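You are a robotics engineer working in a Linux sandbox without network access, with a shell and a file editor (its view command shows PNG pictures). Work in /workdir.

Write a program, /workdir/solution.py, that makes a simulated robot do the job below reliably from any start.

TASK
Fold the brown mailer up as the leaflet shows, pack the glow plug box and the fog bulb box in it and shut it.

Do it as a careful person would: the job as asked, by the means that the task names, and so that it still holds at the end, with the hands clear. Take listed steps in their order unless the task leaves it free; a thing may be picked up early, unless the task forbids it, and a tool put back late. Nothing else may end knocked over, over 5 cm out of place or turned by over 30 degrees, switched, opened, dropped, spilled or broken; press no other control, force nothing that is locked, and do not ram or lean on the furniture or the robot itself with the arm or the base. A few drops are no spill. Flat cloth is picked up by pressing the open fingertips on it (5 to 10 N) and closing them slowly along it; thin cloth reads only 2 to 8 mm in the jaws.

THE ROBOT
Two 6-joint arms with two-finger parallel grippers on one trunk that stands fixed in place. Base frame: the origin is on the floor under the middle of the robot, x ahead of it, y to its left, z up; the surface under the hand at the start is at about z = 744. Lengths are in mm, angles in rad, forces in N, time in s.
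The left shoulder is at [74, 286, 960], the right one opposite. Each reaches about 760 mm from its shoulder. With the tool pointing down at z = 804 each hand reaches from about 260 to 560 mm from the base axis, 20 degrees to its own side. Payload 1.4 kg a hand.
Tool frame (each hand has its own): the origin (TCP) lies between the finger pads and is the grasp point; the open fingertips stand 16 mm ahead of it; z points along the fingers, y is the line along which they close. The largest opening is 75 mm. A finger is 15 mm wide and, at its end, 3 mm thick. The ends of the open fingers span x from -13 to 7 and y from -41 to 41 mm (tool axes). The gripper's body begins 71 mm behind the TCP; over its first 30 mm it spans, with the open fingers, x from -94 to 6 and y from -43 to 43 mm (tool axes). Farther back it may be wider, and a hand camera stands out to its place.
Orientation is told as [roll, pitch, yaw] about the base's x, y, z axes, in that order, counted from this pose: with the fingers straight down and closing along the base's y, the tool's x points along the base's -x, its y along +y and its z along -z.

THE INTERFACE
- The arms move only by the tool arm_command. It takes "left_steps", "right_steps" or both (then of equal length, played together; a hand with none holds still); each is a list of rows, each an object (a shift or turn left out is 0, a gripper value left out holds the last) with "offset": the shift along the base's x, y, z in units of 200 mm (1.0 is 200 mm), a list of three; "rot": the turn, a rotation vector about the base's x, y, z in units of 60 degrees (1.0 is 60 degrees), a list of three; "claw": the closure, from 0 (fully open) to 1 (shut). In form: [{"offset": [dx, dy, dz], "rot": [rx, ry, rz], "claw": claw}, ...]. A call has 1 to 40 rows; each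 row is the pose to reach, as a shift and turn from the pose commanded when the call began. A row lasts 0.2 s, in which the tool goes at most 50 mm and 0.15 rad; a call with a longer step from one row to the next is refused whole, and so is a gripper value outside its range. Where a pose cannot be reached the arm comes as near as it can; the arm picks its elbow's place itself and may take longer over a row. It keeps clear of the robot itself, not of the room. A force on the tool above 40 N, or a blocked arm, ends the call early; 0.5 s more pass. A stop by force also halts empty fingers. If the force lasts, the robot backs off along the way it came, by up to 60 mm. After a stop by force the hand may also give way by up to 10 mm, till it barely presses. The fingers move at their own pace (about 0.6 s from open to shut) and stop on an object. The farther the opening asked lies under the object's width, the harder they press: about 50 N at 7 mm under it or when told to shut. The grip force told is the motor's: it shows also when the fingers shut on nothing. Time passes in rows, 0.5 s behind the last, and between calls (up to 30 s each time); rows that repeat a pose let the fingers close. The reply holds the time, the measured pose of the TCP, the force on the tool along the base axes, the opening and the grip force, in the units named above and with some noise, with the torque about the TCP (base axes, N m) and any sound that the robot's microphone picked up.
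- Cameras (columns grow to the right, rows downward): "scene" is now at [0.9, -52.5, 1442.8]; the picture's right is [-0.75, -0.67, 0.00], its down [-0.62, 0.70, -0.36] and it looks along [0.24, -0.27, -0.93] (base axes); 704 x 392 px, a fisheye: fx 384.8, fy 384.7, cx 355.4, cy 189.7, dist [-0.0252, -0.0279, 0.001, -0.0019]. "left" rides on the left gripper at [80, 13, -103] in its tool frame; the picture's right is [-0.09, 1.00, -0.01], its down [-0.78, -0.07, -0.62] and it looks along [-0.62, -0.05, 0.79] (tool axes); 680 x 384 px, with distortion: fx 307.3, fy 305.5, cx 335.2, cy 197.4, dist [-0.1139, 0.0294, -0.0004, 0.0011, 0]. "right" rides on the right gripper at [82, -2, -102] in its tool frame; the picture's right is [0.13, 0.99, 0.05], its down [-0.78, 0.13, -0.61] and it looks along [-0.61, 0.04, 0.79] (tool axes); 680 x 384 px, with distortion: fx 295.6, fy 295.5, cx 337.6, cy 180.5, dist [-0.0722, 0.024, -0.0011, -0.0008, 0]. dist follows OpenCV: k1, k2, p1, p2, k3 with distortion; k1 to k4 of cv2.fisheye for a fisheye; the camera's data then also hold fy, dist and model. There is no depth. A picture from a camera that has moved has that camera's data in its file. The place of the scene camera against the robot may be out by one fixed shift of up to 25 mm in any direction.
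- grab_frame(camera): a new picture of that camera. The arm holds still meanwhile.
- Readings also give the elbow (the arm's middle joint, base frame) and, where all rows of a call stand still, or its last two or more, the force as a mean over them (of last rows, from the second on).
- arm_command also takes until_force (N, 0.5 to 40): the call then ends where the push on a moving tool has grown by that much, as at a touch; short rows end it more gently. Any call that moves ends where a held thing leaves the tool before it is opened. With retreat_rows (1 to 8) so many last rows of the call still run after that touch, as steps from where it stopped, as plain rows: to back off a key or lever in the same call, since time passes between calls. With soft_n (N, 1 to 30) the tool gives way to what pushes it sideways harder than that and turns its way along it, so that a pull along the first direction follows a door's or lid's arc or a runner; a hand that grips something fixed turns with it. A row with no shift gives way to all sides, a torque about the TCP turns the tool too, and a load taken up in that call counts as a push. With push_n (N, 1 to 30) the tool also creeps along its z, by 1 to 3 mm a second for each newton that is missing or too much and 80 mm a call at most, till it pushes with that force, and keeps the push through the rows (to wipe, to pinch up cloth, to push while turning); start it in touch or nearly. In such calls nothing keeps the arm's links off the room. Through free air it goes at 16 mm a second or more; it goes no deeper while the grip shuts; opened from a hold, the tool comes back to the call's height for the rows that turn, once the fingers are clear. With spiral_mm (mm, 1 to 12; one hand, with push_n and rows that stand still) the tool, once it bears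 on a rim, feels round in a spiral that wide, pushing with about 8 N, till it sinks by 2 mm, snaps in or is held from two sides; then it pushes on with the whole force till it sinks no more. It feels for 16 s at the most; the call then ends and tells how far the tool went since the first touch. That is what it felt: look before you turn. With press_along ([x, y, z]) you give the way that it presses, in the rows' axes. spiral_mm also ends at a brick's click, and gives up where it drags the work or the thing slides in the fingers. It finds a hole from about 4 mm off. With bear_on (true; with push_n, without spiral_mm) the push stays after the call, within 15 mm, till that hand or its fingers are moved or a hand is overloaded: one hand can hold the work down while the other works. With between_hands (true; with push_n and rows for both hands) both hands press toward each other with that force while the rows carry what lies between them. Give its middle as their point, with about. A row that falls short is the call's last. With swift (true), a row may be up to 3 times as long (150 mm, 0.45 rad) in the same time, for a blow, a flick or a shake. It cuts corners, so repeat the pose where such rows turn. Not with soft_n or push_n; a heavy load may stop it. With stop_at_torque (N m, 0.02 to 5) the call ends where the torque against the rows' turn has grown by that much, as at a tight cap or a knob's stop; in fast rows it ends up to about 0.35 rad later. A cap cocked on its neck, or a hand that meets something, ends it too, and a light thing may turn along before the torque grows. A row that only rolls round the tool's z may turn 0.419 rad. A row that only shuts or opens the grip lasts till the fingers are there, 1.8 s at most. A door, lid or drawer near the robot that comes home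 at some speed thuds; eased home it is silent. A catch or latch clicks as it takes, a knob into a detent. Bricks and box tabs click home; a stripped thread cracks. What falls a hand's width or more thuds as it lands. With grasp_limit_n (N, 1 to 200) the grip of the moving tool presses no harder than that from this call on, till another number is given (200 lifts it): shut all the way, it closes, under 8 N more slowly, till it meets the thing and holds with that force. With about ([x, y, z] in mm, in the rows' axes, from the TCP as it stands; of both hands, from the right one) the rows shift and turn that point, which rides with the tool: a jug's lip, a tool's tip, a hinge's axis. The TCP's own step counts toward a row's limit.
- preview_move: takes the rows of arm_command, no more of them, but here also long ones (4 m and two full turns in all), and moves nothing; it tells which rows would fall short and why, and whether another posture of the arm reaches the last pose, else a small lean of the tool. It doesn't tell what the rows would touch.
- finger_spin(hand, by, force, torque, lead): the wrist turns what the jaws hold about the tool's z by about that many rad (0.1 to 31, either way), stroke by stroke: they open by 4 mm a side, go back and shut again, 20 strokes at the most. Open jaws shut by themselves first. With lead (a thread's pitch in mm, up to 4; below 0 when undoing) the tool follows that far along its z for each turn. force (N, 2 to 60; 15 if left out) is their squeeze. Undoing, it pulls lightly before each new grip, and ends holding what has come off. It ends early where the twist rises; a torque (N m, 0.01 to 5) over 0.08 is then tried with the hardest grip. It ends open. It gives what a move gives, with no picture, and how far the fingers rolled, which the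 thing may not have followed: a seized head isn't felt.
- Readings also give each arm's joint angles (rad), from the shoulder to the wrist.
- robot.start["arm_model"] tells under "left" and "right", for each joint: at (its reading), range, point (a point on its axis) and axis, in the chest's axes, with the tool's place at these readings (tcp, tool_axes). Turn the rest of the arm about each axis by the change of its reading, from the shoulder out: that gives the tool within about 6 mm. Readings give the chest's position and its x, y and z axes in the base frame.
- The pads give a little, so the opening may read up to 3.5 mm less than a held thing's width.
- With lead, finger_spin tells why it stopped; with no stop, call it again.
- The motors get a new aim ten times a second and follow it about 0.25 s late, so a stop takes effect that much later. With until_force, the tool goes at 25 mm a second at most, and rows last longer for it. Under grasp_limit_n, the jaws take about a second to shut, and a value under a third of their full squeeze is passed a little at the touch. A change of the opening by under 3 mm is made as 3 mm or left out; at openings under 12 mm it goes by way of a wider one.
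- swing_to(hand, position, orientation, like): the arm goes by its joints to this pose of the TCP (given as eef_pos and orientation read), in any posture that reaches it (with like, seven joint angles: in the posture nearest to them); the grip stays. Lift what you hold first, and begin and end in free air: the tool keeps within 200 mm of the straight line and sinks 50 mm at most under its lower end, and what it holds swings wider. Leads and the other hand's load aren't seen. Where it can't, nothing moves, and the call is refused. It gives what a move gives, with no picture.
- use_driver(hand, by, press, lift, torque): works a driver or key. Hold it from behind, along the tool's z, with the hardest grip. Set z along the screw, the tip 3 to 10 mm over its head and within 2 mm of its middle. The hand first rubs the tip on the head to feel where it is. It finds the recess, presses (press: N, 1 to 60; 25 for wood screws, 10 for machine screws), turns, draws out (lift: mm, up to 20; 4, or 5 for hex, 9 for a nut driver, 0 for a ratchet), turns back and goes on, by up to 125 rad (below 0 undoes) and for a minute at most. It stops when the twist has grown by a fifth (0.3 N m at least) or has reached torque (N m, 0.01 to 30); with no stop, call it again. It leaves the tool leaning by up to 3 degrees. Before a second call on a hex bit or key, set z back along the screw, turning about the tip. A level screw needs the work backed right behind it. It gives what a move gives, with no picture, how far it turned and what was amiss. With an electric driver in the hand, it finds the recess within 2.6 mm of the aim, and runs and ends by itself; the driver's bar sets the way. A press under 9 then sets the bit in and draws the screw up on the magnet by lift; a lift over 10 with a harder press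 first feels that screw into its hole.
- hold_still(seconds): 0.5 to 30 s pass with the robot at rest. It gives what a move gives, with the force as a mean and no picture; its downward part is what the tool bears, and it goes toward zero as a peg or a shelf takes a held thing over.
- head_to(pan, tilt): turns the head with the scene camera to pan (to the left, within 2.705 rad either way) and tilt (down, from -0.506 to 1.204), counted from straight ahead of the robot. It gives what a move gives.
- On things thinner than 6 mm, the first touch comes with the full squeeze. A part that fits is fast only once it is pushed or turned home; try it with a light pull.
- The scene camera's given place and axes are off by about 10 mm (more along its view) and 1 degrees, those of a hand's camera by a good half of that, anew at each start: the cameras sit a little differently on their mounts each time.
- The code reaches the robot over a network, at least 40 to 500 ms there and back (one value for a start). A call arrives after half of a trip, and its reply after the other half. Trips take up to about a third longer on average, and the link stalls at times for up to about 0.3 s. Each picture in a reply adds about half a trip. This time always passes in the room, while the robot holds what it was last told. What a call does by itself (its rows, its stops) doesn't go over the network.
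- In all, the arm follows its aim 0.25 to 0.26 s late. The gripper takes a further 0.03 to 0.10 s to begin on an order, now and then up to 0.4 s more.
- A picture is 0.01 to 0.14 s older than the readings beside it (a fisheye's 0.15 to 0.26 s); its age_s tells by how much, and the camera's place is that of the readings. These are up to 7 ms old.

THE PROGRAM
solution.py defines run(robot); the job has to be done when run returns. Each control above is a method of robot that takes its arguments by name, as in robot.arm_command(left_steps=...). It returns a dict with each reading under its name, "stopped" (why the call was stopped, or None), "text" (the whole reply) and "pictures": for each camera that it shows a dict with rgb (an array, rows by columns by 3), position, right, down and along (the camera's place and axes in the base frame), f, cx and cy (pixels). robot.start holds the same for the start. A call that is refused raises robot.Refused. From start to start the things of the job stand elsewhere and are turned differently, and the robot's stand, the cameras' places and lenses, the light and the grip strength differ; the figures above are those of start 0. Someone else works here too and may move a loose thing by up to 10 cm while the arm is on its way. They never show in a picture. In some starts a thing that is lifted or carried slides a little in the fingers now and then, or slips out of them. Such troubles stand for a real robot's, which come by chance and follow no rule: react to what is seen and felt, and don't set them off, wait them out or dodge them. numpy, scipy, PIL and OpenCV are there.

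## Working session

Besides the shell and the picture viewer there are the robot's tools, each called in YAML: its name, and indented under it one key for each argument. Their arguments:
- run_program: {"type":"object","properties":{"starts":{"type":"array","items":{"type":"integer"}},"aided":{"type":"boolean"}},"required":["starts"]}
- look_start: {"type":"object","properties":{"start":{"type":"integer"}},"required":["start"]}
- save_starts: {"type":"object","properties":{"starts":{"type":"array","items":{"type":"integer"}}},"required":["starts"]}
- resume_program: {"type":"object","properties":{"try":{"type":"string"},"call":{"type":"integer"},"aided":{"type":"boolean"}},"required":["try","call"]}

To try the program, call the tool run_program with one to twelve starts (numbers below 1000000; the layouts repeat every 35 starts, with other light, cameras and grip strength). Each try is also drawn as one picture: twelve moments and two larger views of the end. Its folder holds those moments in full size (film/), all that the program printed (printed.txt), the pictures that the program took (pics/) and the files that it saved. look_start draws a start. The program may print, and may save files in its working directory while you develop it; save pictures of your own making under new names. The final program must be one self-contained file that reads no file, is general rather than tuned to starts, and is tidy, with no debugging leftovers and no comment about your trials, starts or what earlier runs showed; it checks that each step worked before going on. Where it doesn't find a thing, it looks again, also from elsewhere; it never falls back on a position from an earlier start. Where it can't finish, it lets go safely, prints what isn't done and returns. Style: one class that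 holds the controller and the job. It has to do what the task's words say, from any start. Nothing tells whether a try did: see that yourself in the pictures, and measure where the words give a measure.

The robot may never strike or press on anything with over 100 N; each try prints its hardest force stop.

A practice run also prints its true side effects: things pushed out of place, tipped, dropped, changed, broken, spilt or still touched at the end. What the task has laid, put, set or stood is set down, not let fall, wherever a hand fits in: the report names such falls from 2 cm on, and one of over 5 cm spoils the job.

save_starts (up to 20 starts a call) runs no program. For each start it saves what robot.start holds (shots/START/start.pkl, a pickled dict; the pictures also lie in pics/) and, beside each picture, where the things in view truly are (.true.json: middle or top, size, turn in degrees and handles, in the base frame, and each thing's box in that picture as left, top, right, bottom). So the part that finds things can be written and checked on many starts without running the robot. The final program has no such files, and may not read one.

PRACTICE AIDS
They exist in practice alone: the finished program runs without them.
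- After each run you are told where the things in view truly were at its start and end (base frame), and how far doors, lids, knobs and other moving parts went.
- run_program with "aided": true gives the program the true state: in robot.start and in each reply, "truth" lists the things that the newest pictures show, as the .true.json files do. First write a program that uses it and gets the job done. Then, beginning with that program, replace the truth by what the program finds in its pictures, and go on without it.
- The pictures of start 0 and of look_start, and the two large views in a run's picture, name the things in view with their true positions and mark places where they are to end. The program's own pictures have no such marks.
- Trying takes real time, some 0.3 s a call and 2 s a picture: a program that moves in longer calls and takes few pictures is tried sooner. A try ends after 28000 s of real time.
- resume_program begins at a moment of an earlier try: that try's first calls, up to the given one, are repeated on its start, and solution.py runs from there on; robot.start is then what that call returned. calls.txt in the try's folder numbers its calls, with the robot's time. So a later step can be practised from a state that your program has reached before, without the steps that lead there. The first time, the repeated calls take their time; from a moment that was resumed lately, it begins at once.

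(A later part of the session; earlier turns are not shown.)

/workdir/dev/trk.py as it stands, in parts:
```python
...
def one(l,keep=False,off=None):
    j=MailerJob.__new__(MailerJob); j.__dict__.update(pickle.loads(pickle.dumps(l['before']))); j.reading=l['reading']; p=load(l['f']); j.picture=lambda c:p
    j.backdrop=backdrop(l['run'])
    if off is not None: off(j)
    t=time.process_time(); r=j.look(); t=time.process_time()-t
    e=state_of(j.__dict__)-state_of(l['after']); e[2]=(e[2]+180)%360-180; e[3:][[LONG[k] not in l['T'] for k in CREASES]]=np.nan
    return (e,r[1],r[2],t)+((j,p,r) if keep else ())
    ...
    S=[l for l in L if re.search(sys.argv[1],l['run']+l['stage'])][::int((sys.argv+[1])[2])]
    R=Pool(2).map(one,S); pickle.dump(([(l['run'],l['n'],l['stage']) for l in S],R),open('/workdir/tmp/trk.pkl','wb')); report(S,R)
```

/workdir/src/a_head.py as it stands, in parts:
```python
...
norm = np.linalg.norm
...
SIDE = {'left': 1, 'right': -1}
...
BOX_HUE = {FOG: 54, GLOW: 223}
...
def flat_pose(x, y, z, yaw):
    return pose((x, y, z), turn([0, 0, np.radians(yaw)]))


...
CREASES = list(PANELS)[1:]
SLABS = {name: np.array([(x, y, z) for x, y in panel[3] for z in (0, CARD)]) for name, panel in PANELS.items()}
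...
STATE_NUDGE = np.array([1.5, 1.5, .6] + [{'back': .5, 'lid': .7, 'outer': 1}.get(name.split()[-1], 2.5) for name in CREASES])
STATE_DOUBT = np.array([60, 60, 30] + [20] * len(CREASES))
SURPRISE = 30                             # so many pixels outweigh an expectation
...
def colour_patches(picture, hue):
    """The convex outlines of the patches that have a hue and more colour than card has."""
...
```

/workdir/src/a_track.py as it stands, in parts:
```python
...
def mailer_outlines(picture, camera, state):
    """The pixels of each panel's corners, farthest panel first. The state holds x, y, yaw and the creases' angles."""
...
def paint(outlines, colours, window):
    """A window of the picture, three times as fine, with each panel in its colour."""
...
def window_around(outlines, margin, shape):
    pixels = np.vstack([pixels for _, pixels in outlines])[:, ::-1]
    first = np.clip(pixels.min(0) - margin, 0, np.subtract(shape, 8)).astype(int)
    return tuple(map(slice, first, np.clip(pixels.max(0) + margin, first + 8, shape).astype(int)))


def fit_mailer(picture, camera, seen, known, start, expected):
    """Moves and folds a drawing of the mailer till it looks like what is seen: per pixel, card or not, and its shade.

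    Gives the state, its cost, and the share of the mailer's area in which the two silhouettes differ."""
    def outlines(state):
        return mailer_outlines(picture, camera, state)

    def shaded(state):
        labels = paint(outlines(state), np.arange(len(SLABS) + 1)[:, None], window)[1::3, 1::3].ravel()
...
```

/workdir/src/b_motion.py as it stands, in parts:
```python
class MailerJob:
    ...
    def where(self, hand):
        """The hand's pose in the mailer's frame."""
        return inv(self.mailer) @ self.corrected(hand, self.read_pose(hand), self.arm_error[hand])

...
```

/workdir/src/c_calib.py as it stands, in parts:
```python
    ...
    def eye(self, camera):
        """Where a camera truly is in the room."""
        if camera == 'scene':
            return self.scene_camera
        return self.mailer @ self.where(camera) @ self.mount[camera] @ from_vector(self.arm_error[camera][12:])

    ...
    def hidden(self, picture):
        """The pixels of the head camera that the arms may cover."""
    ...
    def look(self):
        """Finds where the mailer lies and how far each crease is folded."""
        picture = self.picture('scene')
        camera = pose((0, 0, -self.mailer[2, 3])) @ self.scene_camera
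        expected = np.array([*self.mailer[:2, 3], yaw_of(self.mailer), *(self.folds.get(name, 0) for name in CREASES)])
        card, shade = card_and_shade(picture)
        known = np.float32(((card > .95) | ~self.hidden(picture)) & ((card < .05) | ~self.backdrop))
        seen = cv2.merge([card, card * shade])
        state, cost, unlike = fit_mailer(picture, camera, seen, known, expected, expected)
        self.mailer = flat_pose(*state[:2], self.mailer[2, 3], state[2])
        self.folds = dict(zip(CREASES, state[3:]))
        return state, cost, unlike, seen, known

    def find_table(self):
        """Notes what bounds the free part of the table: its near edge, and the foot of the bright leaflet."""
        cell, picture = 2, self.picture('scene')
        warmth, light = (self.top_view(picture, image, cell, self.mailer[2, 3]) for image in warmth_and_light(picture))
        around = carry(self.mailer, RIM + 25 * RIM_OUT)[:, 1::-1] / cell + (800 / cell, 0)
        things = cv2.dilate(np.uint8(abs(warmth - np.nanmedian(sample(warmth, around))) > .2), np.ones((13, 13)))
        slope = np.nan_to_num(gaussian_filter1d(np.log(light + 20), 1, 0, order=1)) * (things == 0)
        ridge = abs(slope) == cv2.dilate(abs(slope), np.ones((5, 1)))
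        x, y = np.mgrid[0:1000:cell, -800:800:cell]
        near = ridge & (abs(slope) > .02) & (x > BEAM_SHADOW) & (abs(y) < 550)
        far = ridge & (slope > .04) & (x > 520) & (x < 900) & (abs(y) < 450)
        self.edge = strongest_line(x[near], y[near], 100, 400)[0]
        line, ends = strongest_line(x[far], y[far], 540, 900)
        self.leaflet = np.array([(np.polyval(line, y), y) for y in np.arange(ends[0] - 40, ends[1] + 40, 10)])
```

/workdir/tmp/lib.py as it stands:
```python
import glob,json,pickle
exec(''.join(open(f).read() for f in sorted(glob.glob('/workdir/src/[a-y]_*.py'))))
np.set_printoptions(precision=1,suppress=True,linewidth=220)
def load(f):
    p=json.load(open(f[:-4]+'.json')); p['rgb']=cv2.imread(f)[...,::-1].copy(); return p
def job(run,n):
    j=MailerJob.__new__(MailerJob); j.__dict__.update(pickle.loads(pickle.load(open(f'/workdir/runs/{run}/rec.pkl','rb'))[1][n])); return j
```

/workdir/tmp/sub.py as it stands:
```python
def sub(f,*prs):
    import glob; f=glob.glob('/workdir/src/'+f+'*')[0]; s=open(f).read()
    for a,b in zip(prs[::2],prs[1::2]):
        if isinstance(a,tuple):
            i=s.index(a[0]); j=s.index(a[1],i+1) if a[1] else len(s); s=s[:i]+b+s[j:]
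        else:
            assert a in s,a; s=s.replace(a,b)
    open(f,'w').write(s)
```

View /workdir/tmp/a.png

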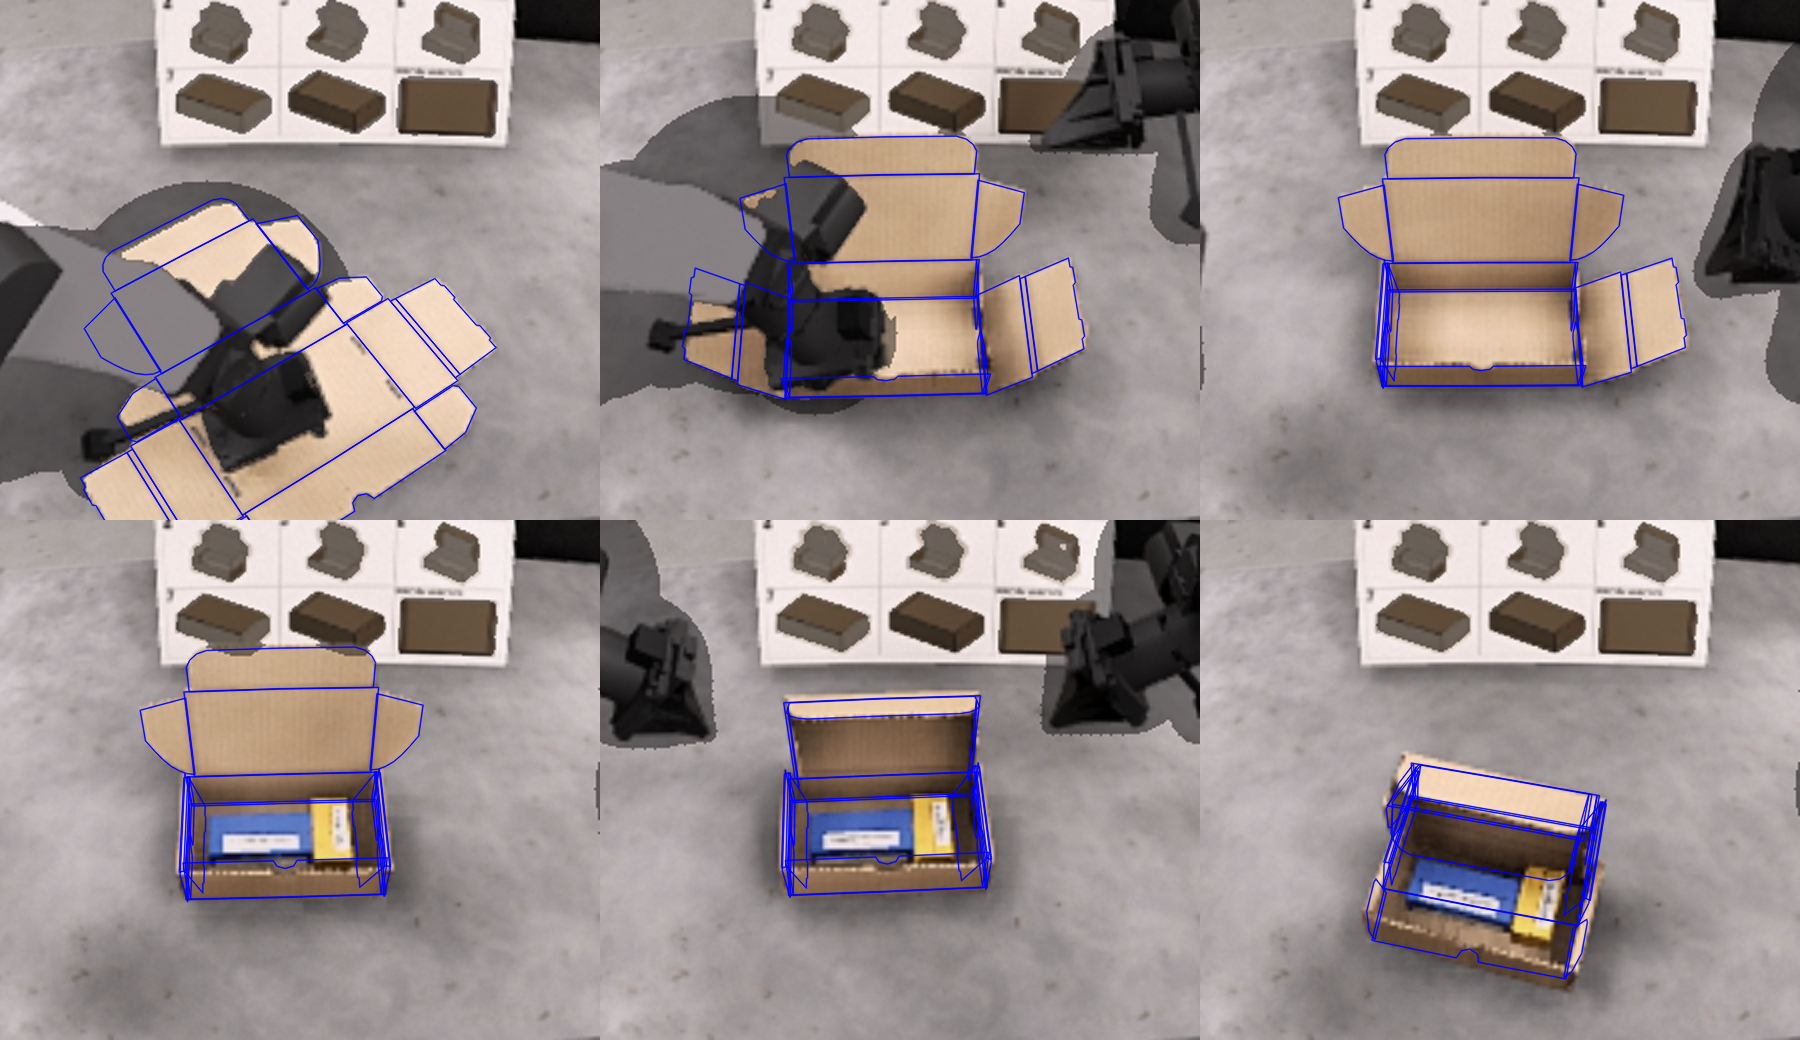

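```bash
cd /workdir && cat > tmp/t.py <<'E'
from sub import sub
sub('a_t', ("def fit_mailer", None), '''def fit_mailer(picture, camera, seen, known, start, expected, free):
    """Moves and folds a drawing of the mailer till it looks like what is seen: per pixel, card or not, and its shade.

    Gives the cost, the state, and the share of the mailer's area in which the two silhouettes differ."""
    def outlines(state):
        return mailer_outlines(picture, camera, state)

    def shaded(state):
        labels = paint(outlines(state), np.arange(len(SLABS) + 1)[:, None], window)[1::3, 1::3].ravel()
        card, shade = (np.bincount(labels, (layer * known).ravel(), len(SLABS) + 1) for layer in cv2.split(seen))
        return 255 * np.c_[0 * card + 1, (shade + .5) / (card + 1)]

    def differences(state, colours, blur):
        drawn = cv2.resize(paint(outlines(state), colours, window), known.shape[::-1], interpolation=cv2.INTER_AREA)
        card, shade = cv2.split(cv2.GaussianBlur((np.float32(drawn) / 255 - seen) * known[..., None], (0, 0), blur)[::2, ::2])
        shade -= card / 2
        return np.r_[2 * card.ravel(), P['gain'] * (shade - cv2.GaussianBlur(shade, (0, 0), P['hp'] * blur)).ravel()]

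    def cost(state):
        return (differences(state, shaded(state), 1.2) ** 2).sum() + SURPRISE * np.log1p(((state - expected) / STATE_DOUBT) ** 2).sum()

    def refined(state, blur):
        colours, off = shaded(state), (state - expected)[free]
        misses = differences(state, colours, blur)
        slopes = np.array([(differences(state + nudge * unit, colours, blur) - differences(state - nudge * unit, colours, blur)) / (2 * nudge)
                           for nudge, unit in zip(STATE_NUDGE[free], units)])
        pull = SURPRISE / (STATE_DOUBT[free] ** 2 + off ** 2)
        return state - np.linalg.solve(slopes @ slopes.T + np.diag(pull), slopes @ misses + pull * off) @ units

    units, state = np.eye(len(start))[free], start
    window = window_around(outlines(start) + outlines(start * (1 - units[3:].sum(0))), 30, known.shape)
    seen, known = seen[window], known[window]
    for blurs in ((4, 3, 2), (2, 1.5, 1.2, 1.2)):
        for unit in units[3:]:
            state = min([state] + [np.where(unit, angle, state) for angle in range(0, 91, 15)], key=cost)
        for blur in blurs:
            state = refined(state, blur)
    unlike = abs(np.split(differences(state, shaded(state), 1.2), 2)[0]) > 1.3
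    return cost(state), state, unlike.sum() * 36 / (paint(outlines(state), np.ones((len(SLABS) + 1, 1)), window).sum() + 1)

P=dict(gain=4,hp=1)
''')
sub('c_', ("        known = np.float32(((card", "    def find_table"), '''        known = np.float32(((card > .95) | ~self.hidden(picture)) & ((card < .05) | ~self.backdrop))
        for patch in (patch for hue in BOX_HUE.values() for patch in colour_patches(picture, hue)):
            for thickness in (-1, 4):
                cv2.drawContours(known, [np.int32(patch + .5)], 0, 0, thickness)
        seen = cv2.merge([card, card * shade])
        free = np.array([True] * 3 + [name in self.folds and name not in self.locked for name in CREASES])
        cost, state, unlike = fit_mailer(picture, camera, seen, known, expected, expected, free)
        self.mailer = flat_pose(*state[:2], self.mailer[2, 3], state[2])
        self.folds = {name: angle for name, angle in zip(CREASES, state[3:]) if name in self.folds}
        return state, cost, unlike, seen, known

'''))
E
cd tmp && python3 t.py && cd .. && python3 - <<'E'
s=open('/workdir/dev/trk.py').read()
s=s.replace("    if off is not None: off(j)\n","""    j.folds={k:v for k,v in j.folds.items() if abs(v)>7 or k=='lid' and j.folds.get('back',0)>7}; j.locked=set()
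    for h in SIDE:
        if j.folds.get(h+' top',0)>65:
            n={h+' outer':90,h+' top':84,h+' inner':96,h+' front ear':90,h+' back ear':90}; j.folds.update(n); j.locked|=set(n)
    if len(j.locked)==10: j.folds.update(front=89,back=91); j.locked|={'front','back'}
    if off is not None: off(j)
""").replace("    R=Pool(2)","    P.update(eval((sys.argv+['{}']*2)[3]))\n    R=Pool(2)")
open('/workdir/dev/trk.py','w').write(s)
E
time python3 dev/trk.py '078_start..(?!shut)'
```

```text
  File "/workdir/tmp/t.py", line 55
    '''))
        ^
SyntaxError: unmatched ')'
python3.13: can't open file '/workdir/tmp/dev/trk.py': [Errno 2] No such file or directory

real	0m0.021s
user	0m0.017s
sys	0m0.004s
```

```bash
cd /workdir/tmp && sed -i "55s/'''))/''')/" t.py && python3 t.py && cd .. && python3 - <<'E'
s=open('/workdir/dev/trk.py').read()
s=s.replace("    if off is not None: off(j)\n","""    j.folds={k:v for k,v in j.folds.items() if abs(v)>7 or k=='lid' and j.folds.get('back',0)>7}; j.locked=set()
    for h in SIDE:
        if j.folds.get(h+' top',0)>65:
            n={h+' outer':90,h+' top':84,h+' inner':96,h+' front ear':90,h+' back ear':90}; j.folds.update(n); j.locked|=set(n)
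    if len(j.locked)==10: j.folds.update(front=89,back=91); j.locked|={'front','back'}
    if off is not None: off(j)
""").replace("    R=Pool(2)","    P.update(eval((sys.argv+['{}']*2)[3]))\n    R=Pool(2)")
open('/workdir/dev/trk.py','w').write(s)
E
time python3 dev/trk.py '078_start..(?!shut)'
```

```text
                    x     y   yaw  fron  back   lid  flap   lfe   rfe   lbe   rbe    lo    ro    lt    rt    li    ri    lw    rw time 0.6
make_room    21  18.8  22.9  20.1   0.1   0.0   0.0   0.1   0.1   0.1   0.1   0.1   0.0   0.2   0.2   0.1   0.2   0.2   0.1   0.1 u 0.247
raise_front  12   2.5   1.4   0.5   3.8   0.0   0.0   0.0   0.2   1.1   0.7   0.1   0.7   0.0   0.2   0.1   0.2   0.1   0.4   0.1 u 0.002
raise_back   12   1.9   0.7   0.5   4.8   0.0   7.2   0.1   0.2   3.0   0.7   0.1   0.7   0.9   0.2   0.1   0.2   0.2   0.5   0.1 u 0.003
square_up     6   1.4   1.1   0.5   5.4   nan   nan   nan   0.2   7.6   1.5   0.1   0.0   0.1   0.2   0.1   0.2   0.1   0.5   nan u 0.001
set_back      6   0.7   1.0   0.5   nan   nan   nan   nan   0.2   1.4   1.3   1.3   0.0   0.0   0.2   1.3   0.2   0.1   0.5   0.1 u 0.033
fold_ears    30   2.6   2.1   0.7   4.9   5.4   6.6   1.5   1.8   1.3   3.8   5.1   3.5   3.2   1.4   1.4   1.4   1.4   0.5   0.1 u 0.031
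roll_sides   27   1.9   3.0   1.3   5.8   5.2   7.9   1.4   0.5   2.4   1.8   2.8   4.7   5.0   2.5   3.7   1.6   2.8   0.5   0.1 u 0.037
pack         15   1.2   1.1   0.6   0.4   1.6   8.9   1.3   0.5   0.5   0.5   0.5   0.5   0.5   2.5   3.7   1.6   2.8   0.5   0.1 u 0.036
fold_lid     25   1.6   1.1   0.8   0.5   0.5   2.2   4.5   0.5   0.5   0.5   0.5   0.5   0.5   2.5   3.7   1.6   2.8   8.7   2.3 u 0.044
median           -0.4  -0.4   0.1  -1.4   0.0   0.3   0.0   0.0   0.1   0.0   0.5   0.0   0.0   0.1   0.0  -0.6  -0.1  -0.1   0.0
90%               1.8   1.6   0.6   4.1   3.3   4.2   3.1   0.5   1.3   1.5   1.5   0.7   1.9   2.2   2.7   1.4   1.8   0.5   1.4
real	0m53.693s
user	1m37.914s
sys	0m1.728s
```

```bash
cd /workdir && cat > tmp/t1.py <<'E'
import pickle,glob,numpy as np,sys
for d in sorted(sum((glob.glob(f'/workdir/runs/{r}*') for r in sys.argv[1:]),[])):
    rec=pickle.load(open(d+'/rec.pkl','rb'))[0]; last={}; near={}
    for r in rec:
        for k in last:
            if 'left_eef_pos' in r: near[k]=min(near.get(k,999),*(np.linalg.norm(np.subtract(r[h+'_eef_pos'],last[k][1]))*(k!='brown mailer')+(k=='brown mailer')*(r[h+'_eef_pos'][2]-last[k][1][2]) for h in('left','right')))
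        for t in r.get('truth',[]):
            k=t['name']
            if k in('brown mailer','fog bulb box','glow plug box'):
                if k in last and np.linalg.norm(np.subtract(t['centre'],last[k][1]))>12 and near.get(k,999)>45 and last[k][3]>45: print(d[-11:],k,last[k][0],'->',r['n'],np.subtract(t['centre'],last[k][1]),t['yaw']-last[k][2],'near %.0f'%near.get(k,999))
                last[k]=(r['n'],t['centre'],t['yaw'],near.get(k,999)); near[k]=999
E
python3 tmp/t1.py 069 070 071 072 078
```

```text
070_start20 fog bulb box 36 -> 37 [77. 39.  0.] 0.0 near 95
070_start20 fog bulb box 44 -> 45 [82. 37.  0.] 0.0 near 94
070_start34 fog bulb box 36 -> 37 [-41.  79.   0.] 2.0 near 97
070_start34 fog bulb box 44 -> 45 [-40.  79.   0.] 1.0 near 93
/070_start5 fog bulb box 39 -> 40 [-48.  69.   0.] 0.0 near 87
/070_start5 glow plug box 75 -> 76 [-10. -58.   0.] 2.0 near 51
/070_start5 glow plug box 84 -> 85 [50. 57. -1.] -1.0 near 85
071_start20 fog bulb box 36 -> 37 [73. 33.  0.] -2.0 near 98
071_start20 fog bulb box 45 -> 46 [63. 29.  0.] -5.0 near 94
071_start20 fog bulb box 300 -> 301 [  39. -182.  -10.] 0.0 near 185
071_start20 fog bulb box 301 -> 302 [  0.   2. -71.] 0.0 near 66
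071_start20 glow plug box 313 -> 314 [ -2. 193. -14.] 90.0 near 202
071_start20 glow plug box 314 -> 315 [  3.   4. -65.] 0.0 near 58
071_start34 fog bulb box 36 -> 37 [-42.  77.   0.] 1.0 near 98
071_start34 fog bulb box 46 -> 47 [-38.  77.   0.] 1.0 near 96
071_start34 brown mailer 250 -> 251 [-126. -130.  -97.] 17.0 near 74
071_start34 fog bulb box 268 -> 269 [-129. -155.  -12.] 16.0 near 216
071_start34 brown mailer 297 -> 298 [14.  5. -1.] -5.0 near 88
071_start34 brown mailer 298 -> 299 [24. 12. -3.] 0.0 near 89
071_start34 brown mailer 303 -> 304 [  4. -14.   0.] 4.0 near 71
071_start34 brown mailer 323 -> 324 [58.  6.  0.] 26.0 near 74
/071_start5 fog bulb box 39 -> 40 [-40.  64.  -1.] 0.0 near 86
/071_start5 glow plug box 79 -> 80 [66. 38.  0.] 1.0 near 86
/071_start5 glow plug box 88 -> 89 [80. 29.  0.] 0.0 near 94
078_start36 fog bulb box 257 -> 258 [  23. -186.  -13.] 0.0 near 181
078_start36 fog bulb box 258 -> 259 [ -1.   3. -67.] 0.0 near 70
078_start36 glow plug box 270 -> 271 [ 12. 198.  -2.] 91.0 near 187
078_start36 glow plug box 271 -> 272 [  5.   9. -72.] 0.0 near 68
078_start36 brown mailer 319 -> 320 [-64.  -4.   0.] -12.0 near 69
078_start36 glow plug box 319 -> 320 [-60.  -4.   0.] -7.0 near 60
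078_start36 fog bulb box 319 -> 320 [-52.  -2.   0.] 349.0 near 74
078_start46 fog bulb box 241 -> 242 [ 50. 179.  -8.] 1.0 near 193
078_start46 fog bulb box 242 -> 243 [ -1.  -1. -71.] 0.0 near 58
078_start46 glow plug box 254 -> 255 [  -8. -195.  -10.] -90.0 near 202
078_start46 glow plug box 255 -> 256 [ 18. -17. -68.] 0.0 near 62
078_start46 fog bulb box 255 -> 256 [  2. -14.   0.] -3.0 near 57
078_start46 brown mailer 303 -> 304 [-63.  16.   0.] -15.0 near 83
078_start46 glow plug box 303 -> 304 [-58.  12.   0.] -15.0 near 79
078_start46 fog bulb box 303 -> 304 [-73.  15.   0.] -14.0 near 81
078_start49 fog bulb box 249 -> 250 [ 16. 180.  -2.] 1.0 near 179
078_start49 fog bulb box 250 -> 251 [  0.  -1. -74.] 0.0 near 65
078_start49 glow plug box 262 -> 263 [  26. -194.   -6.] -91.0 near 193
078_start49 glow plug box 263 -> 264 [  8. -10. -71.] 1.0 near 60
078_start49 brown mailer 311 -> 312 [-63.   1.   0.] -13.0 near 79
078_start49 glow plug box 311 -> 312 [-53.   0.   0.] -12.0 near 78
078_start49 fog bulb box 311 -> 312 [-66.  -1.   0.] -11.0 near 70
078_start49 fog bulb box 314 -> 315 [-12.  -3.   0.] -5.0 near 299
078_start57 fog bulb box 36 -> 37 [-39. -71.   0.] -1.0 near 99
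078_start62 fog bulb box 56 -> 57 [78. 33.  0.] 0.0 near 89
078_start62 brown mailer 133 -> 134 [-3. -1. 14.] 0.0 near 45
078_start62 fog bulb box 269 -> 270 [ 26. 185.  -6.] 1.0 near 199
078_start62 fog bulb box 270 -> 271 [  0.  -1. -74.] 0.0 near 55
078_start62 glow plug box 282 -> 283 [  14. -197.   -5.] -91.0 near 199
078_start62 glow plug box 283 -> 284 [  7.  -9. -72.] 1.0 near 57
078_start62 brown mailer 331 -> 332 [-66.   6.   0.] -14.0 near 78
078_start62 glow plug box 331 -> 332 [-58.   5.   0.] -14.0 near 70
078_start62 fog bulb box 331 -> 332 [-73.   4.   0.] -14.0 near 76
078_start67 glow plug box 36 -> 37 [ 75. -42.   0.] 1.0 near 95
078_start67 fog bulb box 242 -> 243 [ 34. 182.  -8.] 0.0 near 183
078_start67 fog bulb box 243 -> 244 [  0.  -1. -72.] 0.0 near 63
078_start67 glow plug box 255 -> 256 [   6. -196.  -10.] -90.0 near 198
078_start67 glow plug box 256 -> 257 [  8. -10. -71.] 0.0 near 61
078_start67 brown mailer 304 -> 305 [-64.  15.   0.] -15.0 near 78
078_start67 glow plug box 304 -> 305 [-53.  14.   0.] -14.0 near 75
078_start67 fog bulb box 304 -> 305 [-69.  15.   0.] -13.0 near 68
```

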